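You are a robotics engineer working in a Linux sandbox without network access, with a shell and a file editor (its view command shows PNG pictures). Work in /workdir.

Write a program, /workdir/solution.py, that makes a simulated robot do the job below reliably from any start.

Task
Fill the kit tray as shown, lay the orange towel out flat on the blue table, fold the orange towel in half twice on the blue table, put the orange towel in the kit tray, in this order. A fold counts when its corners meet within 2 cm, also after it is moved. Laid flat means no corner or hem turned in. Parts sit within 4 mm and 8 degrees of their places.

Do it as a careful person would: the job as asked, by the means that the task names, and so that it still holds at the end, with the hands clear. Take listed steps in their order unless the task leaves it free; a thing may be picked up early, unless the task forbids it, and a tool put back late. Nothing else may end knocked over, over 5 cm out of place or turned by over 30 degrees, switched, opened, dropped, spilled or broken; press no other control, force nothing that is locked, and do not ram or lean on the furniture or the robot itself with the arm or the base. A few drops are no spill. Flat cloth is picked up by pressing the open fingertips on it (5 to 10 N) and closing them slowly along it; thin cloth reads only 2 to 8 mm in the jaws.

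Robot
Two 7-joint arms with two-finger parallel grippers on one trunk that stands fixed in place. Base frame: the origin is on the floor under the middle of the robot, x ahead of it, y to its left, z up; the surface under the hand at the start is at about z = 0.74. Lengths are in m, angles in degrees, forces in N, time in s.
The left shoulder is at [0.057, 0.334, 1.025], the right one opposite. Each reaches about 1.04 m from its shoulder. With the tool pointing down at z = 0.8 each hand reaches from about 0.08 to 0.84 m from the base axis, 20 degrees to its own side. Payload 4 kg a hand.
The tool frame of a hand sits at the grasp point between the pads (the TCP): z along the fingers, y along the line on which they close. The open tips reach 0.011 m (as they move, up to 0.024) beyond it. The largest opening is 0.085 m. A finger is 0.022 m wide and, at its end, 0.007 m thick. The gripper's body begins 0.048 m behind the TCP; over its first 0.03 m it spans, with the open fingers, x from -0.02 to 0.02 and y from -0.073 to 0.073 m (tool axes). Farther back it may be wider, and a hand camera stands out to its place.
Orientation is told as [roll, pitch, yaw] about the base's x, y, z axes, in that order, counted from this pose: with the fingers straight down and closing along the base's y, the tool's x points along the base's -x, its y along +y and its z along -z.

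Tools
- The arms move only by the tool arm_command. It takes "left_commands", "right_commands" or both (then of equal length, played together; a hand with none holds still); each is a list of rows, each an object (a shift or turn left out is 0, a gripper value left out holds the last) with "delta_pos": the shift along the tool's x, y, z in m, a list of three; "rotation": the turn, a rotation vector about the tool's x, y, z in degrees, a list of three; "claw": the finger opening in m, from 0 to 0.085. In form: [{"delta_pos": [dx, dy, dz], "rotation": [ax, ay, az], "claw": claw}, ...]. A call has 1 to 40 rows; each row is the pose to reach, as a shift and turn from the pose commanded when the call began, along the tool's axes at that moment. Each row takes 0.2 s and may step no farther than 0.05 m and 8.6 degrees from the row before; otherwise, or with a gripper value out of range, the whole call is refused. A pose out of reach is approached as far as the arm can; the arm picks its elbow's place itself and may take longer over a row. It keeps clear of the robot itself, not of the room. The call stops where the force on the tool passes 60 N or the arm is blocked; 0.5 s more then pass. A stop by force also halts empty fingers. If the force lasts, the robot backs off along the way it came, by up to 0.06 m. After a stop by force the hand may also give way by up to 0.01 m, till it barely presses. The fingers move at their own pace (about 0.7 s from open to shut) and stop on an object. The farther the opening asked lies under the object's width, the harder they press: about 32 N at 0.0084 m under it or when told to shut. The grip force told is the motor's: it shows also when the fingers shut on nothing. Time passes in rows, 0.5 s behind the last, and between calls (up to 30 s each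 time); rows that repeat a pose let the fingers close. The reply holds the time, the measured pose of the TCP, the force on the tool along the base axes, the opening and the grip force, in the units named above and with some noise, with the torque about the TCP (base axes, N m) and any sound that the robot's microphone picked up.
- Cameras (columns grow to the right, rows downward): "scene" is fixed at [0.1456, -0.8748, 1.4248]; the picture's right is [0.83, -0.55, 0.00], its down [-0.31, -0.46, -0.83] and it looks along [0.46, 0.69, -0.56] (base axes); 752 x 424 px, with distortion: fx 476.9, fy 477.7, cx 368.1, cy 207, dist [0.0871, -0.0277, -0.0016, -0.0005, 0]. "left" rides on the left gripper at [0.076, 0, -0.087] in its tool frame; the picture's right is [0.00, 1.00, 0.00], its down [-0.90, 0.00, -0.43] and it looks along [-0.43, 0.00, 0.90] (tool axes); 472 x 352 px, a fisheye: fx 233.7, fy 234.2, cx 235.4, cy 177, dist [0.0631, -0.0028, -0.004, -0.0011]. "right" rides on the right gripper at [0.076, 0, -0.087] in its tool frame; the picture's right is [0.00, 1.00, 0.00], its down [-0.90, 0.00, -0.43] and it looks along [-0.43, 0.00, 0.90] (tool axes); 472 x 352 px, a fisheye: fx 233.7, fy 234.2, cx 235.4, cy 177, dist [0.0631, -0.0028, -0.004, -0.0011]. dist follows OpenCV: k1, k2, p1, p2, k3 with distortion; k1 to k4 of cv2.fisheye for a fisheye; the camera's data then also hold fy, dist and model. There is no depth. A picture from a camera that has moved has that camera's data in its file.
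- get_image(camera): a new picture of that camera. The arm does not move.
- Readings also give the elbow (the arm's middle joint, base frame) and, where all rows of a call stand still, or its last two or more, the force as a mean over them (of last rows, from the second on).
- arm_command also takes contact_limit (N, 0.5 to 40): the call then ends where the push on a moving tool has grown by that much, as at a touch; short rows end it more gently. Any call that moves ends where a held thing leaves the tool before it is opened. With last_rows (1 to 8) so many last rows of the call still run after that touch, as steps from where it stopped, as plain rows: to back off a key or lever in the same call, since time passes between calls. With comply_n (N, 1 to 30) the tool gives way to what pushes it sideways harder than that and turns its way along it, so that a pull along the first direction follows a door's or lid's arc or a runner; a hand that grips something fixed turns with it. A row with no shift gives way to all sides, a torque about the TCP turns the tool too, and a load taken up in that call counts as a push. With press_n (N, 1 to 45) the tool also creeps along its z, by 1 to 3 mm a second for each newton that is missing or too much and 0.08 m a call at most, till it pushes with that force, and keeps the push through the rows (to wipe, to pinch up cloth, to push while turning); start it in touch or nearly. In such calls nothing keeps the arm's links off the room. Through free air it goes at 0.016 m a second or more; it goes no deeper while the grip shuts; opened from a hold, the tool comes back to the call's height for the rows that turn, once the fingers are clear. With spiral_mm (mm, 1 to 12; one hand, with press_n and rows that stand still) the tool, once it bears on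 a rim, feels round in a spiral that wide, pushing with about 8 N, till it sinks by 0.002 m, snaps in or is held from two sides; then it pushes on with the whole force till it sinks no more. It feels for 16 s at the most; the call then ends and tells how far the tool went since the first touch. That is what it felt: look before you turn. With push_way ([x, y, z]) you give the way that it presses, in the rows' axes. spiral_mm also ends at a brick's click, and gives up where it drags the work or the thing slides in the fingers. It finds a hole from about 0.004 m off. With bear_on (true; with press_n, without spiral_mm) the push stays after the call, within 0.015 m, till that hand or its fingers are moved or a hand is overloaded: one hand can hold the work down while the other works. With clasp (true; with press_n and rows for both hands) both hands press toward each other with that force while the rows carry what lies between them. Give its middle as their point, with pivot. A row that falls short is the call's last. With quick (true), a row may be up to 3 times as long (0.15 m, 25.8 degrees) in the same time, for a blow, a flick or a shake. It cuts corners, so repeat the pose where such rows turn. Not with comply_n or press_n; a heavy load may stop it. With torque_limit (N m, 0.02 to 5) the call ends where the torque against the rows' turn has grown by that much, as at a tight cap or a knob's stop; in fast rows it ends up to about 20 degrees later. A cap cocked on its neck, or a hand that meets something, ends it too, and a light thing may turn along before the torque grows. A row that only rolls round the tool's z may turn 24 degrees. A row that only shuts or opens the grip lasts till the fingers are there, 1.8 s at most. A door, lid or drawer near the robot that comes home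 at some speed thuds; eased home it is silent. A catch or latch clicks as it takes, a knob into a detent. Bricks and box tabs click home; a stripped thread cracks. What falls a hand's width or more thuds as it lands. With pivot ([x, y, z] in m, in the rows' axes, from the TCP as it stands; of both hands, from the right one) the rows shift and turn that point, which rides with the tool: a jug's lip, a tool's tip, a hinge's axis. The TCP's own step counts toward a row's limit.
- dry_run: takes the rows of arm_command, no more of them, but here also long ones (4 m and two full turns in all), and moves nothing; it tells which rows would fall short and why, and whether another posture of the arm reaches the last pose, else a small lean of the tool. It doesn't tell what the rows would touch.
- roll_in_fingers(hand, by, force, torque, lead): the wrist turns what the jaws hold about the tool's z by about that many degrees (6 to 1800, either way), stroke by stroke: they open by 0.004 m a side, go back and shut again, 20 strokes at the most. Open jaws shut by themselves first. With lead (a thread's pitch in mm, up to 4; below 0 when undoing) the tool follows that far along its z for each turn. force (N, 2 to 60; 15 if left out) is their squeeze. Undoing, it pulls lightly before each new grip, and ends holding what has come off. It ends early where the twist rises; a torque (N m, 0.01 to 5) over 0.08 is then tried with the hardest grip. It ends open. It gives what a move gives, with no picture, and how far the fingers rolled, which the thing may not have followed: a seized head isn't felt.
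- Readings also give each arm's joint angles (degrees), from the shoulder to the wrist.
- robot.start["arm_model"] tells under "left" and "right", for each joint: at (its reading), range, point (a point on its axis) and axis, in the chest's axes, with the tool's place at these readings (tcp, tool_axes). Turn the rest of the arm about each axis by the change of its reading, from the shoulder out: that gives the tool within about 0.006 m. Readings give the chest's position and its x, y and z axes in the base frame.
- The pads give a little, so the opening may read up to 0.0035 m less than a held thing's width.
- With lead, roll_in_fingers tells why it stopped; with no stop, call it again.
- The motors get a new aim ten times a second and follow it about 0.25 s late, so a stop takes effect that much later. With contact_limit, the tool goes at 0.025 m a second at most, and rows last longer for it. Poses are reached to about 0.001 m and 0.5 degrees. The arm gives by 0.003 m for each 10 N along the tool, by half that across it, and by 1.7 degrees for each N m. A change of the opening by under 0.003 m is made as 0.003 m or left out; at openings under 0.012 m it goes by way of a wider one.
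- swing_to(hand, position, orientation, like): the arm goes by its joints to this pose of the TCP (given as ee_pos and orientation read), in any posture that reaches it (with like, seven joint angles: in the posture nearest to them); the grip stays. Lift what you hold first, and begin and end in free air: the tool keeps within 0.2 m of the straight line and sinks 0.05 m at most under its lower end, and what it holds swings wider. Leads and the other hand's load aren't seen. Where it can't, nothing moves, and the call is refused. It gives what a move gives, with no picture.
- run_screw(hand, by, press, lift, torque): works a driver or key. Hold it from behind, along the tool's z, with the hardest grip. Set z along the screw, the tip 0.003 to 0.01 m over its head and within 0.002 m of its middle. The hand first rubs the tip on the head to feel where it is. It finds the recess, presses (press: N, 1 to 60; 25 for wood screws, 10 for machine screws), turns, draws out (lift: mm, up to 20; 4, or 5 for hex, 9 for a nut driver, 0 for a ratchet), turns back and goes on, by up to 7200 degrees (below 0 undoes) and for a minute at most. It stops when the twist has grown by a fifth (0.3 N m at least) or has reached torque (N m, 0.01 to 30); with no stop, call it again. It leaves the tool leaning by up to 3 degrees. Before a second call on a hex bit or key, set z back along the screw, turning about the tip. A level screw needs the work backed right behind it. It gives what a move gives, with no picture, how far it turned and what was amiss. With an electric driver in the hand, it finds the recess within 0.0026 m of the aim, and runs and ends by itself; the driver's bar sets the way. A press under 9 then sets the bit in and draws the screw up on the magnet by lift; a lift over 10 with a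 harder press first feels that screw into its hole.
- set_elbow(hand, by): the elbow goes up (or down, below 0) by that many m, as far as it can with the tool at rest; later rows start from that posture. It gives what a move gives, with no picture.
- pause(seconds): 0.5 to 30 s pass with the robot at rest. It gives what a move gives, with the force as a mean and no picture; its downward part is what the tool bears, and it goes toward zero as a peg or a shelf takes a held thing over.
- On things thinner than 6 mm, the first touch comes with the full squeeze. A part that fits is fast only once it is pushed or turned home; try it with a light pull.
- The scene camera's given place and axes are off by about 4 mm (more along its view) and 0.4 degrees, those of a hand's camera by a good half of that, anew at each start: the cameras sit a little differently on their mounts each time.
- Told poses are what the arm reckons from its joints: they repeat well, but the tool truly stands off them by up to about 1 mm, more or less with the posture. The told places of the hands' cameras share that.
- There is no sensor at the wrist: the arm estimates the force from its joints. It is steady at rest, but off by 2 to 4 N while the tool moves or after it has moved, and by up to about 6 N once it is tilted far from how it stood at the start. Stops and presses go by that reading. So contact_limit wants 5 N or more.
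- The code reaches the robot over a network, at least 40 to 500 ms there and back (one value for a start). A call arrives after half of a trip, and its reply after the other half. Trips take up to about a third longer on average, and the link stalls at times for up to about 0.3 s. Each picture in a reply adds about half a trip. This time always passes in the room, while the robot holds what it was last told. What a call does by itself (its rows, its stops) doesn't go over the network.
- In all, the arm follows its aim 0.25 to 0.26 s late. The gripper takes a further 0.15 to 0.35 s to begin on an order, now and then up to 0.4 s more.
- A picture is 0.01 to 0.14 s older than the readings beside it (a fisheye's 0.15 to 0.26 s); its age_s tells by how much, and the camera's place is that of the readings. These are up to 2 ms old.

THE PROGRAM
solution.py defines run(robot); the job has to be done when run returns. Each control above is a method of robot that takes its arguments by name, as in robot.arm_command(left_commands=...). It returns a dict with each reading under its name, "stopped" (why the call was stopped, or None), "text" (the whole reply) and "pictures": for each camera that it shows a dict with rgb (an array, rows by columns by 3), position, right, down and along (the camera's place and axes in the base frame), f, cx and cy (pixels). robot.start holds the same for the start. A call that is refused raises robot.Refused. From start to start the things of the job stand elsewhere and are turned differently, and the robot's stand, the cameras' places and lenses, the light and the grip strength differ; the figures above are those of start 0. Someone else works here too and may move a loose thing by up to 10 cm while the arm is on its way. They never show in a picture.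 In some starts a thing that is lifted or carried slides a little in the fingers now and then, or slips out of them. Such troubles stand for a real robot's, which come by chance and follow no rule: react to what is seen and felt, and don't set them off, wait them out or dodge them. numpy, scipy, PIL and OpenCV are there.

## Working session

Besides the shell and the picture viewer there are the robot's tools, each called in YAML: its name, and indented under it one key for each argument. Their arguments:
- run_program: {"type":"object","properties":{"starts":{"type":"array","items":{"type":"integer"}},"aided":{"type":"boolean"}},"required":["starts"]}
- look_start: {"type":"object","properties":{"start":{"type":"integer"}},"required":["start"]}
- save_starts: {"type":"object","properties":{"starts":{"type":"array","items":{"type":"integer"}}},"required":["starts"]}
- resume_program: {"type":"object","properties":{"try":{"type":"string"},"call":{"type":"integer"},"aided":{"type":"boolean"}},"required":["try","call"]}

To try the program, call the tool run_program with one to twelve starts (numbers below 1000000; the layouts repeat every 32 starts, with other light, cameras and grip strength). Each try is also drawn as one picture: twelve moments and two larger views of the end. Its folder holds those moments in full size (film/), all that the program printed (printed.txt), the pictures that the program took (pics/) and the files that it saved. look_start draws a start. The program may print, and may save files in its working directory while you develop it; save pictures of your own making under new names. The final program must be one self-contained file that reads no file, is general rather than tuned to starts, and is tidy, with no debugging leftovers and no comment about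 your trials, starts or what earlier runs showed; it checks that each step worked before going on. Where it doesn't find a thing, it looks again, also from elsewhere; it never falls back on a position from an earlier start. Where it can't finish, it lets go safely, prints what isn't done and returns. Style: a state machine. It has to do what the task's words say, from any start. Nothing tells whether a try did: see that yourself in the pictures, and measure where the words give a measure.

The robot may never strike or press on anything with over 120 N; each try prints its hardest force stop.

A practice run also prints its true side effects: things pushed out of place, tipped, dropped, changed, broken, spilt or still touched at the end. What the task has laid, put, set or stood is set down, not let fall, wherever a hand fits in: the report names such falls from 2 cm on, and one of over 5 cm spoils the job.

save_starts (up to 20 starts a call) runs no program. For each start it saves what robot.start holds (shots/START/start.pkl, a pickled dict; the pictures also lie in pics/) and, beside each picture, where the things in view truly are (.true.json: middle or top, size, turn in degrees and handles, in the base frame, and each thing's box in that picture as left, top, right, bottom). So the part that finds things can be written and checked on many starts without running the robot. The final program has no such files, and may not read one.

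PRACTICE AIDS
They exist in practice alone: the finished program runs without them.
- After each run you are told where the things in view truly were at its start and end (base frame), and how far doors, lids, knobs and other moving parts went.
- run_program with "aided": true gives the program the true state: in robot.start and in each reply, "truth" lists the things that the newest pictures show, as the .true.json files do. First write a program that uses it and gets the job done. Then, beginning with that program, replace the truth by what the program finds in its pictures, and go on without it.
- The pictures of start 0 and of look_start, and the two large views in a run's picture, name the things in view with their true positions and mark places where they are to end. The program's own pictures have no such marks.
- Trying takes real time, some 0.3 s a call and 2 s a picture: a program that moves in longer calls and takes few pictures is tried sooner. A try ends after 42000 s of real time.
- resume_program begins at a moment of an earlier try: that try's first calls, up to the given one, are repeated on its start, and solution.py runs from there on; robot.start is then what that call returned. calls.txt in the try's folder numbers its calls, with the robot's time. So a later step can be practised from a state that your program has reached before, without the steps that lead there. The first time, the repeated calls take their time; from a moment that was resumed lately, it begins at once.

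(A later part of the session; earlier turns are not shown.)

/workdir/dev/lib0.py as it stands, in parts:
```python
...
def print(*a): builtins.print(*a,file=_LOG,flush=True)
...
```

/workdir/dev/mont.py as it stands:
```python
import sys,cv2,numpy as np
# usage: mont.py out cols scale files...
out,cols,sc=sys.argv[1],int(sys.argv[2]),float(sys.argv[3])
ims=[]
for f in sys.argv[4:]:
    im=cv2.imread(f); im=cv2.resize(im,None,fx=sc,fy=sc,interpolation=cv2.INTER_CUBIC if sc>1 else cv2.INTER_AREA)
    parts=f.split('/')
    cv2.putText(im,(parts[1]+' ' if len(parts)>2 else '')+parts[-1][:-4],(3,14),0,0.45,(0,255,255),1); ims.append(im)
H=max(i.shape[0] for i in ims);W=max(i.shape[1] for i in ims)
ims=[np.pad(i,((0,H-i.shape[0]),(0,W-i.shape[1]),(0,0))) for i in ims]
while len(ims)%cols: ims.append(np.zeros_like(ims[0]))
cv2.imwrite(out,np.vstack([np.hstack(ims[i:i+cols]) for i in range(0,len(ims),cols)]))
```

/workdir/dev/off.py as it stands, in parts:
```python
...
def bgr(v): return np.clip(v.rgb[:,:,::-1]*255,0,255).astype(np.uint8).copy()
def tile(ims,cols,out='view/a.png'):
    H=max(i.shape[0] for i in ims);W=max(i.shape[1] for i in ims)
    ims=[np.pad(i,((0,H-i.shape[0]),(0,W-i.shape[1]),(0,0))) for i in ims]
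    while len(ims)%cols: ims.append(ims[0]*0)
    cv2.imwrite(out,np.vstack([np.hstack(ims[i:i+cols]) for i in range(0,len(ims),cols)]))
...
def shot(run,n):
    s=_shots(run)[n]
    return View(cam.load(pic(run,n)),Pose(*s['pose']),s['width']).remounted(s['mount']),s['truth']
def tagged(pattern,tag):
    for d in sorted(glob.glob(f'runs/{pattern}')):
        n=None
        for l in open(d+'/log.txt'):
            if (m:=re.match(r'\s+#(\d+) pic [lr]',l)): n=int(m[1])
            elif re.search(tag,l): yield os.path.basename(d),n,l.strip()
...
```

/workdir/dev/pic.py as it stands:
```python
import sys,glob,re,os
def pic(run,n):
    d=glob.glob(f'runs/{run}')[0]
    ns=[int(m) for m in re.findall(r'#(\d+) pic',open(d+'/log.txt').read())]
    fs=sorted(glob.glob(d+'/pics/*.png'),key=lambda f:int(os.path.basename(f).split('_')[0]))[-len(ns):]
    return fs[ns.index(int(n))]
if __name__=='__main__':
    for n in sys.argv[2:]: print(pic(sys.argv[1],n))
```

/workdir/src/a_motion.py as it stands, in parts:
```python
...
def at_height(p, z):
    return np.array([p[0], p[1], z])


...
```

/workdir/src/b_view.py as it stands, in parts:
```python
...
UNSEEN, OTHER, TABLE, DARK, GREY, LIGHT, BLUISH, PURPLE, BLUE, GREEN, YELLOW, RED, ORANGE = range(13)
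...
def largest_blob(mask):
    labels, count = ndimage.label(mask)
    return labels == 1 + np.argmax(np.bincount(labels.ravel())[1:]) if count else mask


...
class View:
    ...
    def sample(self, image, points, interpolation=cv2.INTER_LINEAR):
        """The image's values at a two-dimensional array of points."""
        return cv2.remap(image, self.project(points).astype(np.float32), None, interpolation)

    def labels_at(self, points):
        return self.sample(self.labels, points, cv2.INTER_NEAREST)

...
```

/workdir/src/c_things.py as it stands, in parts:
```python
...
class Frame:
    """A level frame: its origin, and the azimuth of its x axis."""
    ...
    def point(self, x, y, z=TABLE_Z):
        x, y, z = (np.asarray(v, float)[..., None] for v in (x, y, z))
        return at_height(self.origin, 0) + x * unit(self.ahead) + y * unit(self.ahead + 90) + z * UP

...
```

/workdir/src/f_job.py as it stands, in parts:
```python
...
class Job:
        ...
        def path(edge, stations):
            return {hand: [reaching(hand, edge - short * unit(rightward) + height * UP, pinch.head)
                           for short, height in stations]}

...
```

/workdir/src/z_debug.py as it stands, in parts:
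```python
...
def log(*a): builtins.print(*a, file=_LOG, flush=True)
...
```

```bash
cd /workdir && cat src/a_motion.py src/e_towel.py
```

```text
import copy
import itertools
from dataclasses import dataclass, replace
from functools import cached_property, lru_cache

import cv2
import numpy as np
from scipy import ndimage
from scipy.optimize import least_squares
from scipy.sparse import csr_matrix
from scipy.sparse.csgraph import dijkstra
from scipy.spatial import cKDTree
from scipy.spatial.transform import Rotation

# ---------------------------------------------------------------- geometry

HANDS = ("left", "right")
SIDE = {"left": 1.0, "right": -1.0}
SHOULDER = {hand: np.array([0.057, 0.334 * SIDE[hand], 1.025]) for hand in HANDS}
UPPER_ARM, FOREARM, WRIST_BEHIND_TCP = 0.42, 0.314, 0.31
WRIST_REACH = 0.718
OPEN = 0.085
TABLE_Z = 0.74
UP = np.array([0.0, 0.0, 1.0])


class Setback(Exception):
    """A step did not work out; the state machine looks again and retries."""


def unit(angle):
    """The level unit vector with this azimuth (degrees)."""
    return np.array([np.cos(np.radians(angle)), np.sin(np.radians(angle)), 0.0])


def azimuth(v):
    return float(np.degrees(np.arctan2(v[1], v[0])))


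def wrap(angle, period=360.0):
    return (angle + period / 2) % period - period / 2


def at_height(p, z):
    return np.array([p[0], p[1], z])


def flat_distance(a, b):
    return float(np.hypot(a[0] - b[0], a[1] - b[1]))


def tip_length(width):
    """How far the fingertips stand beyond the TCP at this opening."""
    return np.sqrt(0.0575 ** 2 - (width / 2 - 0.0055) ** 2) - 0.033


def box_points(x, y, z, spacing=0.008):
    """Points that fill a box, given by its ranges."""
    ticks = [np.linspace(a, b, int(abs(b - a) / spacing) + 2) for a, b in (x, y, z)]
    return np.stack(np.meshgrid(*ticks), -1).reshape(-1, 3)


def finger_boxes(width):
    """The pads and links of both fingers in the tool frame."""
    tip, half = tip_length(width), width / 2
    pieces = [(0.011, half, half + 0.007, tip - 0.040, tip),
              (0.008, half, half + 0.012, tip - 0.040, tip - 0.007),
              (0.014, half, half + 0.016, tip - 0.046, tip - 0.038),
              (0.017, half, half + 0.034, tip - 0.070, tip - 0.046)]
    return [box_points((-x, x), (side * inner, side * outer), (back, front), 0.01)
            for x, inner, outer, back, front in pieces for side in (1, -1)]


@lru_cache
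def hand_points(width):
    """The whole hand with its camera and wrist, in the tool frame."""
    return np.vstack(finger_boxes(width) + [
        box_points((-0.020, 0.020), (-0.073, 0.073), (-0.078, -0.048), 0.016),
        box_points((-0.040, 0.040), (-0.045, 0.045), (-0.140, -0.078), 0.02),
        box_points((-0.062, 0.100), (-0.030, 0.030), (-0.140, -0.078), 0.02),
        box_points((-0.045, 0.045), (-0.045, 0.045), (-0.350, -0.140), 0.05)])


@dataclass(frozen=True)
class Pose:
    """A TCP pose. head: azimuth of the camera's side of the hand; tilt: how far the
    fingers point that way; roll: a turn about that level direction."""
    p: np.ndarray
    head: float
    tilt: float = 0.0
    roll: float = 0.0

    @cached_property
    def axes(self):
        turn = Rotation.from_euler("ZXY", [self.head + 180, -self.roll, self.tilt], degrees=True)
        return turn.as_matrix() * [-1, 1, -1]

    @classmethod
    def of_tips(cls, point, head, tilt=0.0, roll=0.0, width=0.0):
        """The pose that has the middle of the fingertips at the point."""
        pose = cls(np.asarray(point, float), head, tilt, roll)
        return pose.shifted(-pose.axes[:, 2] * tip_length(width))

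    @classmethod
    def of_camera(cls, point, head, tilt):
        """The pose that has the hand camera at the point; tilt 25 looks straight down."""
        pose = cls(np.asarray(point, float), head, tilt)
        return pose.shifted(-pose.axes @ [0.076, 0.0, -0.087])

    @classmethod
    def of_turn(cls, point, turn):
        """From the rotation that the robot's orientation readings describe."""
        yaw, roll, tilt = turn.as_euler("ZXY", degrees=True)
        return cls(np.asarray(point, float), wrap(yaw - 180), tilt, -roll)

    def leaning(self, toward, angle):
        """Swung about the shut fingertips, so that they point that much more toward an azimuth."""
        swing = Rotation.from_rotvec(angle * unit(toward - 90), degrees=True)
        return Pose.of_turn(self.tips() + swing.apply(self.p - self.tips()),
                            swing * Rotation.from_matrix(self.axes * [-1, 1, -1]))

    def tips(self, width=0.0):
        return self.p + self.axes[:, 2] * tip_length(width)

    def shifted(self, by):
        return replace(self, p=self.p + by)

    def raised_to(self, z):
        return replace(self, p=at_height(self.p, max(z, self.p[2])))


def wrist_turn(hand, pose):
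    """How far the hand is turned from the middle of its last joint's range."""
    return wrap(pose.head - azimuth(pose.p - SHOULDER[hand]))


def in_reach(hand, pose):
    """Whether the arm gets there with its elbow up and ahead of the shoulder."""
    wrist = pose.p - WRIST_BEHIND_TCP * pose.axes[:, 2] - SHOULDER[hand]
    return (0.28 < np.linalg.norm(wrist) < WRIST_REACH and abs(wrist_turn(hand, pose)) < 140
            and np.linalg.norm(wrist - UP * UPPER_ARM) > FOREARM + 0.03)


def within_reach(hand, pose):
    """The pose, leaning about the fingertips no more than the arm's reach asks.
    A plain tilt is preferred, as it keeps both fingertips level."""
    away = azimuth(pose.p - SHOULDER[hand])
    choices = (pose.leaning(*swing) for lean in sorted(range(-60, 104, 4), key=abs)
               for swing in ((pose.head, np.clip(lean, -32, 32)), (away, lean / 1.5)))
    return next((choice for choice in choices if in_reach(hand, choice)), pose)


def reaching(hand, tips, head):
    """The most upright pose that has the shut fingertips at a point."""
    return within_reach(hand, Pose.of_tips(tips, wrap(head)))


# ---------------------------------------------------------------- arms

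class Arms:
    """Moves both arms through poses given in the base frame."""

    def __init__(self, robot):
        self.robot = robot
        self.reading = robot.pause(seconds=0.5)

    def pose(self, hand):
        turn = Rotation.from_euler("xyz", self.reading[hand + "_orientation"], degrees=True)
        return Pose.of_turn(self.reading[hand + "_ee_pos"], turn)

    def width(self, hand):
        return self.reading[hand + "_width"]

    def follow(self, paths, step=0.045, claw=None, **options):
        """Takes each hand through its list of poses, in step with the other hand.
        Returns why the move was stopped, or None."""
        rows = self._interpolate(paths, step)
        count = len(next(iter(rows.values())))
        for first in range(0, count, 40):
            commands = {hand + "_commands": self._relative(hand, poses[first:first + 40], claw)
                        for hand, poses in rows.items()}
            self.reading = self.robot.arm_command(**commands, **options)
            if self.reading["stopped"]:
                return self.reading["stopped"]
            if any(np.linalg.norm(self.pose(hand).p - poses[:first + 40][-1].p) > 0.02
                   for hand, poses in rows.items()):
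                return "out of reach"
        return None

    def move(self, paths, **options):
        """As follow, for moves that have to arrive."""
        stopped = self.follow(paths, **options)
        if stopped:
            raise Setback(f"a move ended early ({stopped})")

    def stay(self, hands, claws, **options):
        """Rows without a shift, one for each finger opening (None keeps it)."""
        rows = [{} if claw is None else {"claw": float(claw)} for claw in claws]
        rows = [dict(row, delta_pos=[0.0, 0.0, 0.0]) for row in rows]
        self.reading = self.robot.arm_command(**{hand + "_commands": rows for hand in hands}, **options)

    def work_one_finger(self, still, start, end, **options):
        """Changes the opening slowly, and shifts each hand so that the finger toward its azimuth stays put."""
        claws = np.linspace(start, end, int(abs(end - start) / 0.004) + 1)
        commands = {hand + "_commands": [
            {"claw": float(claw), "delta_pos": (unit(way) @ self.pose(hand).axes * (start - before) / 2).tolist()}
            for before, claw in zip([*claws, end], [*claws[1:], end, end])] for hand, way in still.items()}
        self.reading = self.robot.arm_command(**commands, **options)

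    def is_bent_back(self, hand):
        return self.reading[hand + "_joint angles"][1] < -10

    def is_twisted(self, hand):
        joints = self.reading[hand + "_joint angles"]
        return self.is_bent_back(hand) or abs(joints[2]) > 40 or joints[3] < 0 or abs(joints[4]) > 100

    def unwind(self, hand, pose):
        """Goes to the pose by the joints, into the plain elbow-up posture."""
        like = [-azimuth(pose.p - SHOULDER[hand]), 15, 0, 95, 0, 50, 0]
        self.reading = self.robot.swing_to(hand=hand, position=pose.p.tolist(), like=like,
                                           orientation=[0.0, pose.tilt, wrap(pose.head + 180)])

    def _interpolate(self, paths, step):
        def numbers(hand, pose):
            head = azimuth(pose.p - SHOULDER[hand]) + wrist_turn(hand, pose)
            return [*pose.p, head, pose.tilt, pose.roll]

        knots = np.array([[numbers(hand, pose) for pose in [self.pose(hand), *path]]
                          for hand, path in paths.items()])
        rows = []
        for a, b in zip(knots.swapaxes(0, 1), knots.swapaxes(0, 1)[1:]):
            shift = np.linalg.norm((b - a)[:, :3], axis=1).max()
            turn = np.linalg.norm((b - a)[:, 3:], axis=1).max()
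            n = int(max(shift / step, turn / 7.0)) + 1
            rows += [a + (b - a) * (i + 1) / n for i in range(n)]
        return {hand: [Pose(row[k, :3], *row[k, 3:]) for row in rows] for k, hand in enumerate(paths)}

    def _relative(self, hand, poses, claw):
        start = self.pose(hand)
        back = start.axes.T
        grip = {} if claw is None else {"claw": float(claw)}
        return [{"delta_pos": (back @ (pose.p - start.p)).tolist(),
                 "rotation": Rotation.from_matrix(back @ pose.axes).as_rotvec(degrees=True).tolist(),
                 **grip} for pose in poses]



# ---------------------------------------------------------------- seeing the towel

TOWEL_SIDE, LAYER = 0.35, 0.006


@dataclass(frozen=True)
class Corner:
    """A point of the towel's outline where two fairly straight edges meet."""
    index: int
    point: np.ndarray
    inward: float
    angle: float
    bluntness: float  # how far the cloth ends short of where the edges would meet
    waviness: float

    @property
    def doubt(self):
        """Small for a true corner that lies flat."""
        return abs(self.angle - 90) / 20 + self.bluntness / 0.008 + self.waviness / 0.002


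class Towel:
    """The towel's outline on the table, counterclockwise in even steps."""
    STEP = 0.002

    def __init__(self, table, views, z=TABLE_Z + LAYER / 2):
        self.ahead, cell = table.ahead, 0.001
        grid = table.point(*np.mgrid[0.003:0.445:cell, table.right_end + 0.03:table.left_end:cell], z)
        redness = []
        for view in views:
            red, _, blue = cv2.split(view.rgb)
            ratio = view.sample((red - blue) / (red + blue + 0.1), grid)
            redness.append(np.where(view.labels_at(grid) == UNSEEN, np.nan, ratio))
        mask = largest_blob(ndimage.binary_opening(np.fmin.reduce(redness) > 0.1, iterations=2))
        self.area = ndimage.binary_fill_holes(mask).sum() * cell ** 2
        if self.area < 0.008:
            raise Setback("the towel is not in sight")
        contours, _ = cv2.findContours(np.uint8(mask), cv2.RETR_EXTERNAL, cv2.CHAIN_APPROX_NONE)
        columns, rows = contours[0][:, 0].T
        line = ndimage.gaussian_filter1d(grid[rows, columns], 1.5, axis=0, mode="wrap")
        run = np.r_[0, np.cumsum(np.linalg.norm(np.diff(line, axis=0), axis=1))]
        self.outline = np.stack([np.interp(np.arange(0, run[-1], self.STEP), run, v) for v in line.T], 1)

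    def stretch(self, index, start, end):
        """The outline between two distances from one of its points."""
        steps = np.linspace(start, end, round(abs(end - start) / self.STEP) + 1) / self.STEP
        return self.outline[(index + np.round(steps).astype(int)) % len(self.outline)]

    def index_near(self, point):
        return np.linalg.norm((self.outline - point)[:, :2], axis=1).argmin()

    def edge_near(self, point):
        return at_height(self.stretch(self.index_near(point), -0.012, 0.012).mean(0), TABLE_Z)

    def corner_near(self, point):
        return min((corner.point for corner in self.corners), key=lambda p: flat_distance(p, point), default=point)

    @cached_property
    def corners(self):
        before, after = (np.roll(self.outline, by, axis=0) - self.outline for by in (14, -14))
        bend = np.degrees(np.arctan2(np.cross(after, before)[:, 2], (after * before).sum(1))) % 360
        sharpest = (bend == ndimage.minimum_filter1d(bend, 25, mode="wrap")) & (bend < 150)
        return [self._corner(index) for index in np.flatnonzero(sharpest)]

    def _corner(self, index):
        legs = [self.stretch(index, 0.012 * way, 0.056 * way) for way in (1, -1)]
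        ways = [azimuth(leg[-8:].mean(0) - leg[:8].mean(0)) for leg in legs]
        normals = np.array([unit(ways[0] - 90), unit(ways[1] + 90)])
        angle = (ways[1] - ways[0]) % 360
        inward = ways[0] + angle / 2
        offsets = [leg @ normal for leg, normal in zip(legs, normals)]
        meeting = np.linalg.lstsq(normals, np.mean(offsets, axis=1), rcond=None)[0]
        tip = self.outline[index]
        bluntness = flat_distance(meeting, tip)
        point = meeting if bluntness < 0.008 else tip - 0.004 * unit(inward)
        return Corner(index, at_height(point, TABLE_Z), wrap(inward), angle, bluntness, np.std(offsets, axis=1).max())

    @cached_property
    def box(self):
        """The corners of the smallest rectangle round the towel: near left, near right, far right, far left."""
        points = np.array([at_height(p, TABLE_Z) for p in cv2.boxPoints(cv2.minAreaRect(np.float32(self.outline[:, :2])))])
        return points[np.argsort([(azimuth(p - points.mean(0)) - self.ahead - 90) % 360 for p in points])]

    @property
    def size(self):
        """Along the table and across it."""
        return flat_distance(*self.box[:2]), flat_distance(*self.box[1:3])

    @cached_property
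    def outermost(self):
        """The corners nearest to those of the box."""
        return [self._corner(self.index_near(point)) for point in self.box]

    @property
    def is_flat(self):
        tips = self.outline[[corner.index for corner in self.outermost]]
        sides, diagonals = (np.linalg.norm(tips - np.roll(tips, by, axis=0), axis=1) for by in (1, 2))
        log("FLAT?", np.int32(sides * 1e3), np.int32(diagonals[:2] * 1e3), np.round([c.doubt for c in self.outermost], 1))
        return (self.area > 0.95 * TOWEL_SIDE ** 2 and sides.min() > 0.94 * TOWEL_SIDE
                and diagonals.min() > 1.33 * TOWEL_SIDE and max(corner.doubt for corner in self.outermost) < 1.9)

    def is_rectangle(self, least, most):
        return np.all(np.clip(self.size, least, most) == self.size) and self.area > 0.85 * np.prod(self.size)

    @property
    def is_folded_once(self):
        return self.is_rectangle((0.335, 0.165), (0.375, 0.186))

    @property
    def is_folded_twice(self):
        return self.is_rectangle(0.165, 0.202)

    def hem_doubt(self, first, second):
        """Small where the outline from one corner on to the other looks like one whole hem."""
        length = (second.index - first.index) % len(self.outline) * self.STEP
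        return (first.doubt + second.doubt + min(abs(length - TOWEL_SIDE + 0.005) / 0.02, 4)
                + max(0.0, flat_distance(first.point, second.point) - TOWEL_SIDE - 0.01) / 0.02)


# ---------------------------------------------------------------- planning the towel's moves

@dataclass(frozen=True)
class Pinch:
    """Fingers astride the towel's edge: one on the table beside it, the other on the cloth."""
    hand: str
    edge: np.ndarray
    inward: float
    head: float
    opening: float = 0.048
    gap: float = 0.008  # between the outer finger and the edge
    slope: float = 3.0  # of the line from the outer fingertip up to the inner one

    @classmethod
    def of_corner(cls, hand, corner):
        return cls(hand, corner.point, corner.inward, wrap(corner.inward + 90 * SIDE[hand]))

    @classmethod
    def of_middle(cls, hand, towel):
        middle = towel.outline.mean(0)
        head = azimuth(middle - SHOULDER[hand])
        return cls(hand, middle, head + 90, head, opening=0.04, gap=0.02, slope=0.0)

    @property
    def middle(self):
        return at_height(self.edge, TABLE_Z) + (self.opening / 2 - self.gap) * unit(self.inward)

    @cached_property
    def pose(self):
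        """With the lowest edge of the fingertips on the table; None if it is out of reach."""
        roll = self.slope * np.sign(wrap(self.inward - self.head))
        for tilt in (0, 6, 12, -12, 18, 24, -24, 30, 36, 42):
            lowest = 0.011 * (np.sin(np.radians(abs(tilt))) * UP + np.clip(tilt / 30, -0.6, 0.6) * unit(self.head))
            lowest += np.sin(np.radians(self.slope)) * (self.opening / 2 + 0.007) * UP
            pose = Pose.of_tips(self.middle + lowest, self.head, tilt, roll, self.opening)
            if in_reach(self.hand, pose) and in_reach(self.hand, pose.shifted(0.1 * UP)):
                return pose
        return None

    def on_top(self):
        """Both fingers on the cloth, which takes up the top layer alone."""
        return replace(self, opening=0.04, gap=-0.018, slope=0.0)

    def is_possible(self, terrain):
        if not self.pose:
            return False
        points = self.pose.p + hand_points(self.opening) @ self.pose.axes.T
        return terrain.overlap(points, 0.004) < 0.006


def plan_hem(towel, terrain, sides):
    """Pinches for the two corners most likely to end one hem, and whether that is the near hem; or None.
    sides tells which hems will do: True the near one, False the far one."""
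    options = []
    for first, second in itertools.permutations(towel.corners, 2):
        inward = wrap(azimuth(second.point - first.point) + 90 - towel.ahead)
        is_near = abs(inward) < 90
        doubt = towel.hem_doubt(first, second)
        pinches = [Pinch.of_corner(*choice) for choice in zip(HANDS, (first, second) if is_near else (second, first))]
        if (is_near in sides and doubt < 9 and abs(wrap(inward, 180)) < 50
                and flat_distance(first.point, second.point) > 0.22
                and all(pinch.is_possible(terrain) for pinch in pinches)):
            options.append((doubt + 2 * (not is_near), pinches, is_near))
    log("HEM", sorted((round(float(o[0]), 1), bool(o[2])) for o in options)[:2])
    return min(options, key=lambda option: option[0])[1:] if options else None


def plan_single_pinch(towel, terrain):
    """A pinch of the clearest corner that a hand gets at, or else of the middle."""
    options = []
    for corner in sorted(towel.corners, key=lambda corner: corner.doubt):
        for hand in sorted(HANDS, key=lambda hand: flat_distance(corner.point, SHOULDER[hand])):
            bearing = azimuth(corner.point - SHOULDER[hand])
            options.append(Pinch(hand, corner.point, corner.inward, bearing + wrap(corner.inward + 90 - bearing, 180)))
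    for pinch in options + [Pinch.of_middle(hand, towel) for hand in HANDS]:
        if pinch.is_possible(terrain):
            return pinch
    raise Setback("no hand gets at the towel")
```

```bash
cd /workdir && cat dev/pk.py dev/dg.py dev/ed.py dev/tv.py; grep -n "TOWEL\|STATE stow\|STATE check_st\|CLOSE" runs/054_start109/log.txt; ls runs/054_start109/pics | tail -20
```

```text
# pk.py run... -> top views of the packet at T4 and T5, in the packet's frame
exec(open('dev/off.py').read())
ims=[]
for tag,head,z in (('^TOWEL5',0,.756),):
  for run in [os.path.basename(d) for a in sys.argv[1:] for d in sorted(glob.glob('runs/'+a))]:
    n=[n for r,n,l in tagged(run,tag)][-1]
    v,T=shot(run,n); t=T['orange towel']; f=Frame(at_height(t['centre'],0),head)
    cell=.0015; x,y=np.mgrid[.16:-.16:-cell,.16:-.16:-cell]
    im=v.sample(bgr(v),f.point(x,y,z)).copy()
    c=np.array(t['own_corners'])
    for p,col in zip(c[np.argsort(-c[:,2])],[(255,255,255),(0,255,0),(255,0,0),(0,0,0)]):
        a,b=f.coordinates(p); cv2.circle(im,(int((.16-b)/cell),int((.16-a)/cell)),2,col,-1)
    cv2.putText(im,run[9:]+tag,(2,12),0,.45,(0,0,0)); ims.append(im)
tile(ims,min(6,len(ims)))
# dg.py pattern -> compact digest of the towel stages
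import sys,glob,re
for d in sorted(glob.glob('runs/'+sys.argv[1])):
    out='\n'+d[5:]; n=0
    for l in open(d+'/log.txt'):
        l=l.strip(); w=l.split()
        if l.startswith('TOWEL1'): out+='\n %d: %s'%(n,w[2])+(' t'+w[9] if len(w)>9 else ''); n+=1; a=float(w[2])
        elif l.startswith('FLAT?') and a>.8: out+=' '+re.sub(r'\s+',' ',l[6:].split(']')[0])+']'
        elif l.startswith('GRIP'): out+=' g'+'/'.join('%.0f'%(1e4*x) for x in eval(l[5:]))
        elif l.startswith('HEM'): out+=' '+','.join('%.1f%s'%(x,'FN'[y]) for x,y in eval(l[4:]))
        elif l.startswith('GAP'): out+=' >%.0f/%.0f'%(1e4*float(w[2]),1e4*float(w[3]))
        elif l.startswith('SETBACK'): out+=' !'+l[8:60]
        elif re.match('STATE (trail|undo|nudge)',l): out+=' '+w[1][:6]
        elif re.match('TOWEL[245]',l): out+=('\n   ' if l[5]!='4' else ' | ')+'T'+l[5]+' '+re.sub(r' z \[.*| top.*','',' '.join(w[4:]))
        elif re.match('SEEN|DONE|NOT|Traceback',l): out+=' '+l[:60]
    print(out,end='')
print()
import re
def sub(f,a,b,n=1):
    s=open('src/'+f).read(); assert s.count(a)>=1,(f,a); assert n==0 or s.count(a)==n,(f,a,s.count(a)); open('src/'+f,'w').write(s.replace(a,b))
def between(f,a,b,new):
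    s=open('src/'+f).read(); i=s.index(a); j=s.index(b,i) if b else len(s); open('src/'+f,'w').write(s[:i]+new+s[j:])
# tv.py pattern[:i,j..] ... -> top views of the towel at each TOWEL line
exec(open('dev/off.py').read())
ims=[]; cell=float(os.environ.get('CELL',.002))
for arg in sys.argv[1:]:
    pat,_,idx=arg.partition(':')
    for d in sorted(glob.glob('runs/'+pat)):
        L=list(tagged(os.path.basename(d),'^TOWEL'))
        for i in (map(int,idx.split(',')) if idx else range(len(L))):
            if i>=len(L): continue
            run,n,l=L[i]; ns=sorted(_shots(run)); v,T=shot(run,n); v0,_=shot(run,ns[ns.index(n)-1])
            m=re.search(r'TABLE (\S+) (\S+) (\S+) (\S+)',open(d+'/log.txt').read())
            if m: tb=Frame(np.array([float(m[1]),float(m[2]),0]),float(m[3])); lane=float(m[4])
            else: c=np.array(T['blue table_top']['top']); tb=Frame(np.array([c[0]-.364,0,0]),0); lane=max(0,c[1]+.105)
            x,y=np.mgrid[.46:-.04:-cell,lane+.3:lane-.3:-cell]; g=tb.point(x,y,.743)
            im=np.where((v.labels_at(g)==UNSEEN)[...,None],v0.sample(bgr(v0),g),v.sample(bgr(v),g))
            for j,c in enumerate(T['orange towel']['own_corners'] if T else []):
                a,b=tb.coordinates(c); cv2.circle(im,(int((lane+.3-b)/cell),int((.46-a)/cell)),3,(0,255,0),-1)
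            cv2.putText(im,'%s:%d'%(run,i),(2,12),0,.45,(0,0,0)); ims.append(im)
tile(ims,min(len(ims),int(os.environ.get('COLS',5))))
389:TOWEL1 area 0.34 size 215 245 open 0.35 top 80 sides [144 109 291 164]
428:TOWEL1 area 0.96 size 350 353 open 0.99 top 12 sides [348 339 331 344]
464:TOWEL2 area 0.49 size 355 176 L (2 -17) R (0 3) top 22
489:TOWEL4 area 0.25 size 176 181 (-0 -9) (6 -10) (6 -13) MAX 14 z [22 15  9  3]
493:CLOSE 1
494:STATE stow_towel
510:STATE check_stowed
518:TOWEL5 area 0.25 size 186 186 (0 -10) (13 -3) (9 2) MAX 15 z [26 16 10  7]
528:STATE check_stowed
536:TOWEL5 area 0.26 size 188 186 (0 -11) (11 -7) (12 3) MAX 18 z [25 16 10  7]
353_right.json
353_right.png
356_right.json
356_right.png
360_right.json
360_right.png
363_right.json
363_right.png
370_right.json
370_right.png
372_right.json
372_right.png
376_right.json
376_right.png
380_right.json
380_right.png
390_right.json
390_right.png
393_right.json
393_right.png
```

```bash
cd /workdir && rm -f view/a.png; python3 dev/mont.py view/a.png 4 0.8 runs/054_start109/pics/{353,360,370,372,376,380,390,393}_right.png; sed -n 494,536p runs/054_start109/log.txt | cut -c1-170
```

```text
STATE stow_towel
   #313 771.8 r [0.6676, -0.3899, 0.9378] [-0.3, 12.2, 175.2] F [0.2, -0.8, 1.0] w 0.0852 0.0 q [16, 41, 42, 76, -33, 61, 24]  
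   #314 772.8 r [0.6676, -0.3898, 0.9375] [-0.2, 12.2, 175.2] F [0.1, -0.7, 1.0] w 0.0852 0.2 q [16, 41, 42, 76, -33, 61, 24]  
   #315 pic right
TRAY share 0.58 [ 0.1 -0.5] 0.5
   #316 777.4 r [0.7068, -0.0257, 0.7856] [-8.2, 11.8, -135.6] F [-0.2, -0.7, 0.7] w 0.082 0.1 q [28, 66, 23, 48, -37, 66, 41]  
   #317 780.0 r [0.7069, -0.0253, 0.7638] [-8.2, 11.8, -135.6] F [1.5, 0.2, 1.6] w 0.082 0.0 q [28, 67, 22, 48, -37, 64, 42] {'contact_limit': 12} 
   #318 781.6 r [0.7083, -0.0246, 0.759] [-7.9, 11.9, -135.7] F [-2.2, -2.4, 8.3] w 0.0835 4.1 q [28, 68, 22, 48, -37, 63, 42] {'press_n': 12} 
   #319 787.7 r [0.6808, 0.0008, 0.7739] [-8.3, 12.4, -135.6] F [2.3, -1.5, 12.6] w 0.0127 28.3 q [31, 64, 22, 54, -37, 60, 41] {'press_n': 12} 
GRIP [0.0127]
   #320 792.4 r [0.6792, -0.2447, 0.8265] [0.0, -0.3, -119.3] F [1.1, 0.6, 0.7] w 0.012 26.7 q [20, 56, 27, 62, -24, 68, 67]  
   #321 795.7 r [0.6764, -0.3618, 0.7936] [0.1, -0.5, -119.4] F [-0.9, 0.3, 1.2] w 0.012 26.8 q [9, 57, 26, 66, -24, 62, 78]  
   #322 pic right
   #323 801.3 r [0.7065, -0.3789, 0.7937] [0.0, -0.3, -119.5] F [-0.4, 0.5, 1.1] w 0.082 0.0 q [6, 61, 25, 56, -24, 68, 77]  
   #324 pic right
   #325 803.5 r [0.7062, -0.3798, 0.8737] [0.1, -0.3, -119.4] F [-0.3, 1.5, 0.2] w 0.082 0.0 q [6, 56, 27, 51, -23, 77, 76]  
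STATE check_stowed
   #326 806.3 r [0.592, -0.3466, 0.9191] [-0.4, 11.9, -170.8] F [-0.2, -0.5, -0.7] w 0.0848 0.1 q [21, 33, 39, 94, -32, 51, 38]  
   #327 807.3 r [0.5922, -0.3467, 0.9189] [-0.4, 11.9, -170.7] F [-0.2, -0.5, -0.6] w 0.0848 0.1 q [21, 33, 39, 94, -32, 52, 38]  
   #328 pic right
   #329 810.6 r [0.6086, -0.2966, 0.9198] [-0.1, 12.4, 134.6] F [0.0, -0.6, 0.1] w 0.0848 0.1 q [42, 44, 59, 87, -33, 60, -25]  
   #330 811.5 r [0.6085, -0.2967, 0.9199] [-0.1, 12.4, 134.6] F [-0.1, -0.7, -0.1] w 0.0848 0.1 q [42, 44, 59, 87, -33, 60, -25]  
   #331 pic right
TABLE 0.47798269468479593 0.0015030902348576927 0.18017481336819685 0.0927987554091601
TOWEL5 area 0.25 size 186 186 (0 -10) (13 -3) (9 2) MAX 15 z [26 16 10  7]
TRAY share 0.41 [-0.1 -0.5] 0.4
   #332 818.1 r [0.7053, -0.4007, 0.7844] [-8.1, -0.1, -140.9] F [1.1, -1.3, 0.1] w 0.082 0.0 q [0, 67, 28, 44, -31, 80, 60]  
   #333 819.9 r [0.7036, -0.3996, 0.7627] [-8.3, -0.1, -140.4] F [0.9, 1.8, 5.7] w 0.0823 1.0 q [0, 69, 28, 45, -31, 78, 61] {'contact_limit': 12} 
   #334 821.5 r [0.7042, -0.4003, 0.7611] [-8.1, 0.0, -140.4] F [-1.9, 1.2, 11.0] w 0.0835 4.3 q [0, 69, 28, 45, -31, 78, 61] {'press_n': 12} 
   #335 827.1 r [0.6814, -0.3711, 0.777] [-8.0, -0.1, -140.8] F [2.3, -1.7, 10.4] w 0.0132 29.6 q [4, 63, 27, 55, -31, 74, 61] {'press_n': 12} 
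GRIP [0.0132]
   #336 828.5 r [0.6758, -0.367, 0.8012] [-0.4, 0.1, -140.4] F [2.6, -0.6, -0.4] w 0.0127 29.4 q [10, 57, 30, 65, -28, 64, 60]  
   #337 833.3 r [0.6985, -0.3937, 0.8021] [-0.2, 0.2, -140.4] F [-0.4, 0.8, 0.1] w 0.082 0.1 q [6, 60, 29, 58, -28, 68, 60]  
   #338 834.9 r [0.6979, -0.3943, 0.8818] [-0.2, 0.2, -140.5] F [0.8, 0.9, -0.4] w 0.082 0.0 q [6, 55, 32, 53, -27, 78, 59]  
STATE check_stowed
   #339 837.9 r [0.5928, -0.3456, 0.9193] [0.3, 11.9, -170.3] F [1.0, -0.2, -0.3] w 0.0852 0.0 q [22, 33, 39, 94, -31, 51, 38]  
   #340 838.9 r [0.5929, -0.3458, 0.9192] [0.3, 11.9, -170.2] F [1.0, -0.2, -0.4] w 0.0852 0.2 q [22, 33, 39, 94, -31, 51, 38]  
   #341 pic right
   #342 842.9 r [0.6077, -0.2971, 0.918] [-0.2, 11.8, 134.7] F [1.2, 1.4, 0.4] w 0.0852 0.2 q [42, 44, 59, 87, -34, 61, -24]  
   #343 843.9 r [0.608, -0.2976, 0.9184] [-0.2, 11.9, 134.7] F [1.2, 1.5, 0.3] w 0.0852 0.1 q [41, 44, 59, 87, -34, 61, -24]  
   #344 pic right
TABLE 0.47798269468479593 0.0015030902348576927 0.18017481336819685 0.09275926540916851
TOWEL5 area 0.26 size 188 186 (0 -11) (11 -7) (12 3) MAX 18 z [25 16 10  7]
```

View /workdir/view/a.png

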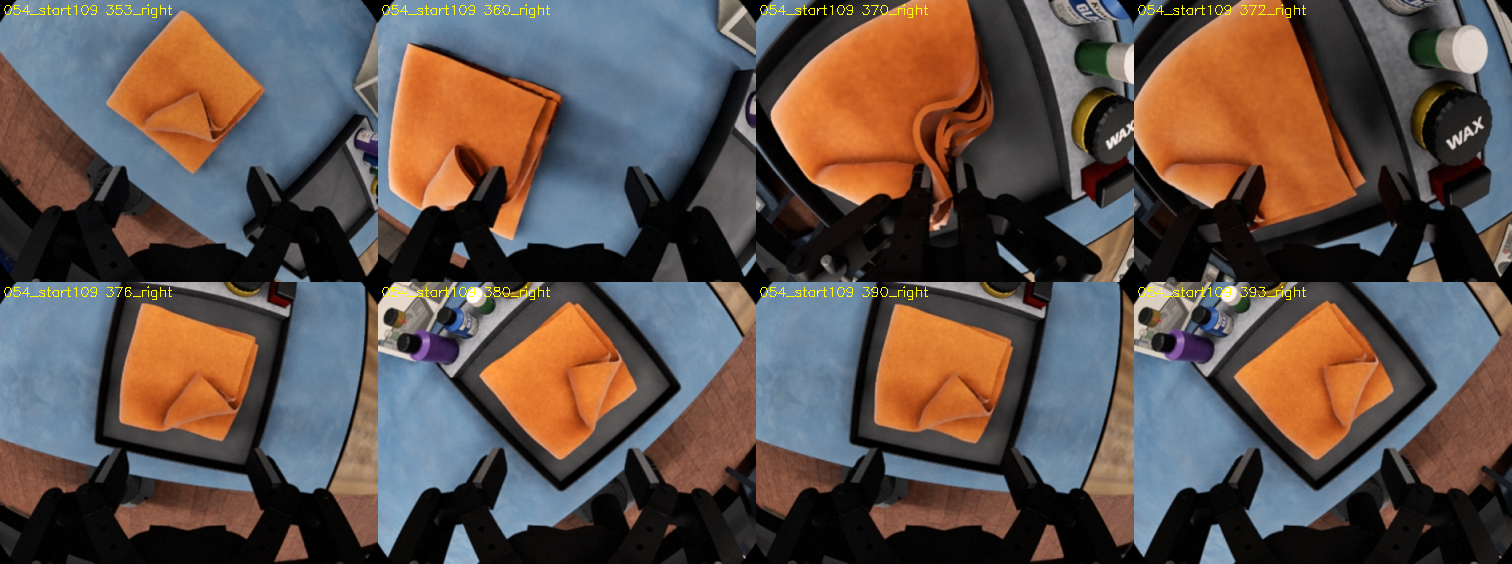

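```bash
cd /workdir && cat dev/off.py && cat > dev/pk4.py <<'E'
# pk4.py tag run... -> small top views of the packet
exec(open('dev/off.py').read())
ims=[]; tag=sys.argv[1]; cell=float(os.environ.get('CELL',.0018))
for run in [os.path.basename(d) for a in sys.argv[2:] for d in sorted(glob.glob('runs/'+a))]:
  for r,n,l in tagged(run,'^TOWEL'+tag):
    v,T=shot(run,n); t=T['orange towel']; f=Frame(at_height(t['centre'],0),0)
    x,y=np.mgrid[.125:-.125:-cell,.125:-.125:-cell]
    im=v.sample(bgr(v),f.point(x,y,.76)).copy()
    cv2.putText(im,run[9:],(2,12),0,.45,(0,0,0)); ims.append(im)
tile(ims,min(int(os.environ.get('COLS',12)),len(ims)))
E
rm -f view/a.png; python3 dev/pk4.py 4 "05[0-4]_*"
```

```text
import sys,glob,json,re,pickle,os
sys.path.insert(0,'dev')
for _f in sorted(glob.glob('src/[a-y]_*.py')): exec(compile(open(_f).read(),_f,'exec'))
import cam; from data import frames
np.set_printoptions(precision=4,suppress=True,linewidth=200)
def state(f,k):
    h=f[:-4].split('_')[-1]; last=None
    for l in open(os.path.dirname(f)+'/../log.txt'):
        m=re.match(r'\s+#(\d+) [\d.]+ (\w) (\[.*?\]) (\[.*?\]) F .*? w ([-\d.]+)',l)
        if m and int(m[1])<k and m[2]==h[0]: last=m
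    y,r,t=Rotation.from_euler('xyz',eval(last[4]),degrees=True).as_euler('ZXY',degrees=True)
    return Pose(np.array(eval(last[3])),wrap(y-180),t,-r),float(last[5])
def view(f,k): return View(cam.load(f),*state(f,k))
PAL=np.uint8([[0,0,0],[255,0,255],[230,190,150],[70,70,70],[255,255,255],[200,0,130],[255,0,0],[0,170,0],[0,255,255],[0,0,255],[0,140,255]])
def bgr(v): return np.clip(v.rgb[:,:,::-1]*255,0,255).astype(np.uint8).copy()
def tile(ims,cols,out='view/a.png'):
    H=max(i.shape[0] for i in ims);W=max(i.shape[1] for i in ims)
    ims=[np.pad(i,((0,H-i.shape[0]),(0,W-i.shape[1]),(0,0))) for i in ims]
    while len(ims)%cols: ims.append(ims[0]*0)
    cv2.imwrite(out,np.vstack([np.hstack(ims[i:i+cols]) for i in range(0,len(ims),cols)]))
from pic import pic
PAL=np.uint8([[0,0,0],[255,0,255],[230,190,150],[50,50,50],[130,130,130],[255,255,255],[255,160,160],[200,0,130],[255,0,0],[0,170,0],[0,255,255],[0,0,255],[0,140,255]])
@lru_cache
def _shots(run): return pickle.load(open(glob.glob(f'runs/{run}')[0]+'/views.pkl','rb'))
def shot(run,n):
    s=_shots(run)[n]
    return View(cam.load(pic(run,n)),Pose(*s['pose']),s['width']).remounted(s['mount']),s['truth']
def tagged(pattern,tag):
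    for d in sorted(glob.glob(f'runs/{pattern}')):
        n=None
        for l in open(d+'/log.txt'):
            if (m:=re.match(r'\s+#(\d+) pic [lr]',l)): n=int(m[1])
            elif re.search(tag,l): yield os.path.basename(d),n,l.strip()
def true_part(k,T):
    t=T[k.name]; return Part(k,np.array(t['centre']),np.eye(3)).moved(0,0,0,t['yaw'])
def draw_part(im,v,part,z=1,col=(0,255,0)):
    for s in (part.kind.body,part.kind.cap):
        cv2.polylines(im,[cv2.convexHull(np.int32(((v.project(part.place(s))+.5)*z-.5)*16))],True,col,1,cv2.LINE_AA,4)
```

View /workdir/view/a.png

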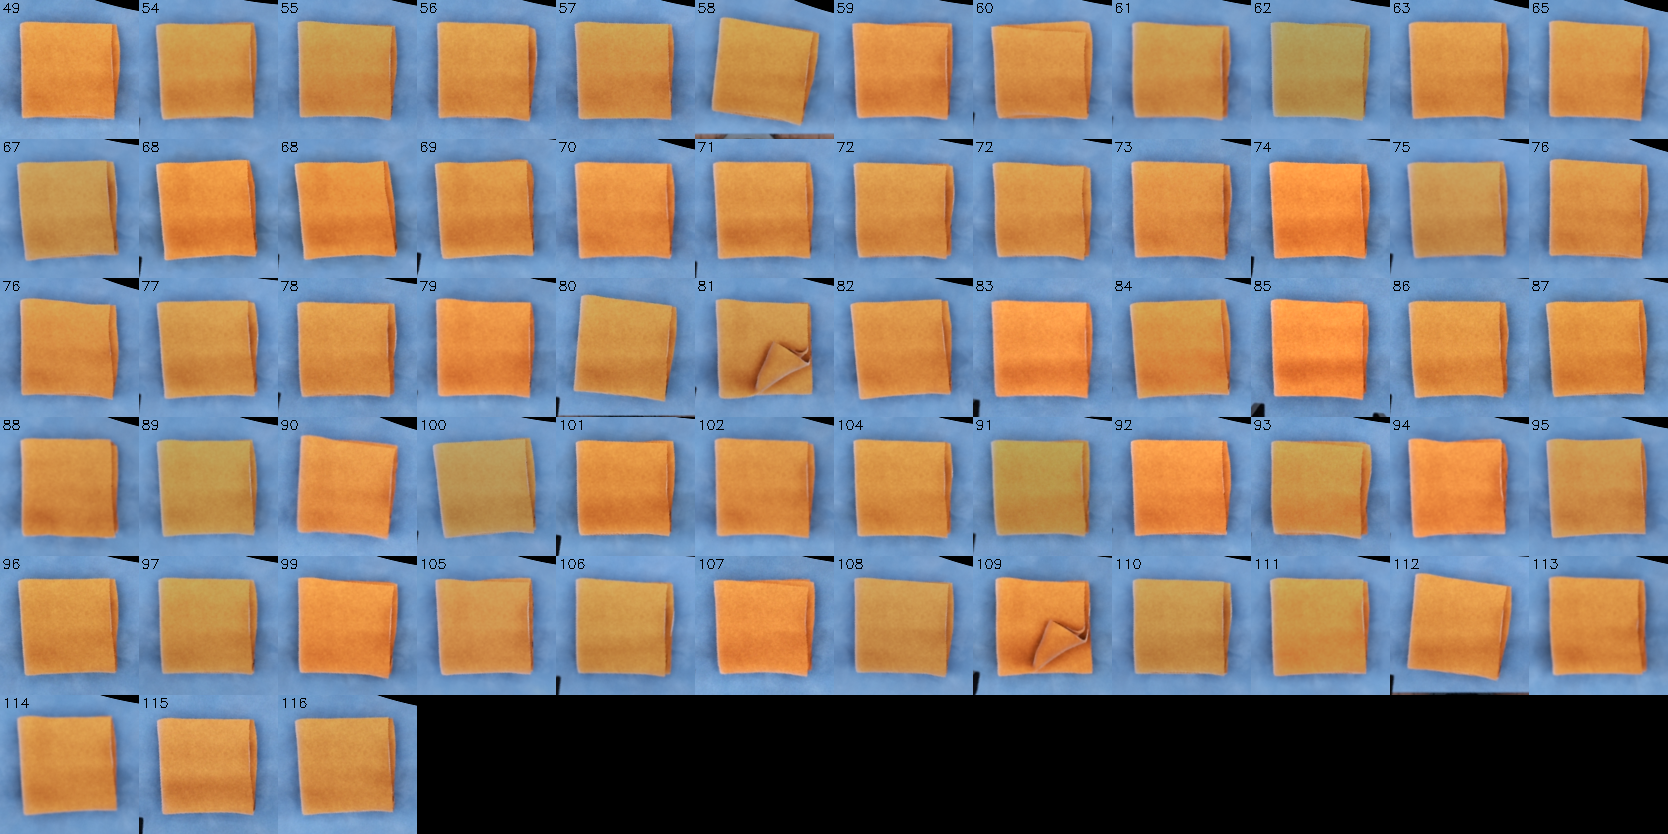

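```bash
cd /workdir; for r in 052_start81 054_start109 054_start110 052_start82; do echo $r; awk '/STATE fold_again/,/STATE check_second/' runs/$r/log.txt | grep -v " r \[" | sed 's/ q \[.*//' | cut -c1-130; done
cat > /tmp/rough.py <<'E'
exec(open('dev/off.py').read())
out=[]
for tag,z in (('2',.752),('4',.76),('5',.765)):
  out=[]
  for run,n,l in tagged('05[0-4]_*','^TOWEL'+tag):
    v,T=shot(run,n); d='runs/'+run
    m=re.search(r'TABLE (\S+) (\S+) (\S+) (\S+)',open(d+'/log.txt').read())
    t=T['orange towel']; f=Frame(at_height(t['centre'],0),0)
    x,y=np.mgrid[.22:-.22:-.001,.22:-.22:-.001]; g=f.point(x,y,z)
    red,_,blue=cv2.split(v.rgb); ratio=v.sample((red-blue)/(red+blue+.1),g)
    mask=ndimage.binary_fill_holes(largest_blob((ratio>.1)&(v.labels_at(g)!=UNSEEN)))
    inner=ndimage.distance_transform_edt(mask)>32
    b=np.log(v.sample(red,g)+.02)
    dark=ndimage.gaussian_filter(b,8)-ndimage.gaussian_filter(b,2)
    out.append((round(float(dark[inner].max()),3),run))
  out.sort(); print(tag,[o[0] for o in out[::6]],out[-8:])
E
python3 /tmp/rough.py
```

```text
052_start81
STATE fold_again
   #258 619.3 l [0.6015, 0.181, 0.7904] [8.9, 0.1, -178.3] F [0.3, 0.7, -0.3] w 0.0566 0.1
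   #259 621.0 l [0.601, 0.1814, 0.7678] [8.9, 0.0, -178.2] F [0.0, 0.8, -1.4] w 0.0566 0.1
   #260 622.6 l [0.6017, 0.1802, 0.7637] [8.3, 0.1, -178.1] F [-3.0, 4.1, 10.3] w 0.0577 3.4
   #261 626.9 l [0.605, 0.1526, 0.7678] [9.4, 0.5, -178.3] F [-0.3, 3.6, 9.8] w 0.0086 22.4
GRIP [0.0086]
   #262 630.7 l [0.603, -0.0432, 0.8563] [-0.3, -0.4, -178.5] F [-1.0, 0.5, -1.5] w 0.007 19.3
   #263 631.7 l [0.6031, -0.043, 0.8567] [-0.2, -0.4, -178.4] F [-0.9, 0.6, -1.5] w 0.007 19.5
   #264 pic left
GLANCE l (-0 4) 
   #265 634.1 l [0.607, -0.0945, 0.7913] [0.0, 0.2, -178.5] F [-0.4, 0.1, 0.7] w 0.007 19.2
   #266 637.4 l [0.6075, -0.1171, 0.791] [-0.1, 0.2, -178.4] F [0.9, 0.4, -0.3] w 0.0499 0.1
   #267 640.3 l [0.6063, -0.1625, 0.8292] [0.0, 7.9, -178.4] F [0.1, 1.8, -0.4] w 0.0499 0.0
STATE check_second_fold
054_start109
STATE fold_again
   #293 724.5 l [0.655, 0.2707, 0.7898] [8.8, 0.2, -179.2] F [-1.3, -1.3, 1.4] w 0.0564 0.0
   #294 726.4 l [0.6541, 0.2698, 0.7668] [8.8, 0.1, -179.2] F [-0.3, 1.3, 0.7] w 0.0559 0.1
   #295 728.0 l [0.6545, 0.2697, 0.7639] [8.5, 0.0, -179.1] F [-3.6, 2.7, 10.3] w 0.0571 2.4
   #296 732.3 l [0.6563, 0.2423, 0.7682] [9.1, 0.1, -179.5] F [0.0, 2.2, 10.4] w 0.0132 28.0
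GRIP [0.0132]
   #297 736.1 l [0.6566, 0.0508, 0.858] [-0.3, -0.2, -179.4] F [-1.3, 0.3, 0.2] w 0.012 25.5
   #298 737.1 l [0.6566, 0.0507, 0.8583] [-0.2, -0.2, -179.3] F [-1.7, 0.6, -0.2] w 0.012 25.8
   #299 pic left
GLANCE l (-1 7) 
   #300 739.6 l [0.6584, 0.0008, 0.7923] [-0.1, 0.1, -179.3] F [-2.6, 2.2, -0.1] w 0.012 25.6
   #301 743.1 l [0.6579, -0.0215, 0.7923] [-0.1, 0.0, -179.3] F [-2.3, 1.4, 0.5] w 0.0504 0.1
   #302 745.9 l [0.6581, -0.0662, 0.8298] [0.3, 3.8, -179.2] F [-1.4, 1.0, 0.2] w 0.0504 0.1
STATE check_second_fold
054_start110
STATE fold_again
   #271 616.5 l [0.5357, 0.1681, 0.7915] [9.2, 0.0, -177.9] F [-0.7, 2.6, -0.4] w 0.0563 0.0
   #272 618.2 l [0.5331, 0.1683, 0.7676] [9.2, 0.0, -178.3] F [-1.9, 2.5, 1.3] w 0.0563 0.0
   #273 619.7 l [0.5335, 0.1676, 0.7645] [8.8, 0.1, -178.3] F [-3.4, 3.5, 8.6] w 0.0571 1.5
   #274 624.0 l [0.5364, 0.14, 0.7683] [9.3, 0.5, -178.2] F [-1.5, 6.2, 8.4] w 0.012 23.8
GRIP [0.012]
   #275 627.7 l [0.5393, -0.0561, 0.8559] [-0.3, -0.6, -178.4] F [-0.2, 1.7, -0.8] w 0.0095 22.7
   #276 628.6 l [0.5396, -0.0559, 0.8568] [-0.2, -0.6, -178.3] F [0.4, 1.8, -0.5] w 0.0095 22.2
   #277 pic left
GLANCE l (1 4) 
   #278 630.6 l [0.542, -0.108, 0.7923] [-0.1, 0.2, -178.3] F [-1.3, 2.6, 0.2] w 0.0095 22.4
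   #279 633.9 l [0.5424, -0.131, 0.791] [-0.1, 0.0, -178.1] F [-1.2, 2.1, -0.1] w 0.0504 0.0
   #280 636.6 l [0.5436, -0.176, 0.8281] [0.0, 0.0, -178.1] F [-2.2, 1.4, -0.6] w 0.0504 0.1
STATE check_second_fold
052_start82
STATE fold_again
   #259 578.1 l [0.5347, 0.1663, 0.7911] [9.1, 0.1, -175.4] F [-0.2, 0.6, 1.2] w 0.0564 0.0
   #260 579.8 l [0.5338, 0.1672, 0.7681] [9.1, 0.2, -175.4] F [0.8, -0.3, 2.0] w 0.0564 0.0
   #261 581.2 l [0.5339, 0.1674, 0.7644] [8.8, 0.2, -175.4] F [-1.4, 0.9, 9.0] w 0.0567 1.7
   #262 585.3 l [0.5383, 0.1397, 0.769] [8.8, 0.3, -175.7] F [-0.6, 6.4, 9.1] w 0.0096 35.0
GRIP [0.0096]
   #263 589.1 l [0.5499, -0.0587, 0.8599] [0.4, -0.3, -175.1] F [-0.7, 1.9, 2.2] w 0.0069 24.1
   #264 589.9 l [0.5499, -0.0583, 0.8607] [0.5, -0.3, -175.1] F [-0.6, 1.8, 1.9] w 0.0069 24.1
   #265 pic left
GLANCE l (0 9) 
   #266 592.1 l [0.5544, -0.1057, 0.7913] [-0.2, -0.2, -175.5] F [0.5, 2.5, 0.9] w 0.0069 24.4
   #267 595.3 l [0.5565, -0.1282, 0.7915] [-0.5, 0.1, -175.4] F [1.9, 4.7, 2.2] w 0.0504 0.1
   #268 597.9 l [0.56, -0.1733, 0.8285] [0.2, 0.1, -175.3] F [0.1, 0.2, -0.4] w 0.0504 0.1
STATE check_second_fold
2 [0.005, 0.016, 0.018, 0.019, 0.02, 0.02, 0.022, 0.022, 0.023, 0.024] [(0.024, '051_start74'), (0.024, '052_start81'), (0.024, '052_start83'), (0.024, '053_start102'), (0.025, '052_start86'), (0.025, '054_start115'), (0.03, '054_start107'), (0.031, '052_start85')]
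4 [0.003, 0.014, 0.017, 0.019, 0.02, 0.021, 0.022, 0.022, 0.023, 0.025, 0.033] [(0.025, '054_start107'), (0.026, '053_start92'), (0.027, '052_start80'), (0.028, '052_start83'), (0.032, '054_start115'), (0.033, '052_start85'), (0.196, '054_start109'), (0.232, '052_start81')]
5 [0.002, 0.016, 0.018, 0.02, 0.021, 0.022, 0.023, 0.025, 0.026, 0.028, 0.031, 0.038] [(0.033, '051_start76'), (0.036, '051_start69'), (0.038, '052_start86'), (0.038, '053_start99'), (0.049, '052_start82'), (0.139, '053_start100'), (0.243, '054_start109'), (0.259, '054_start109')]
```

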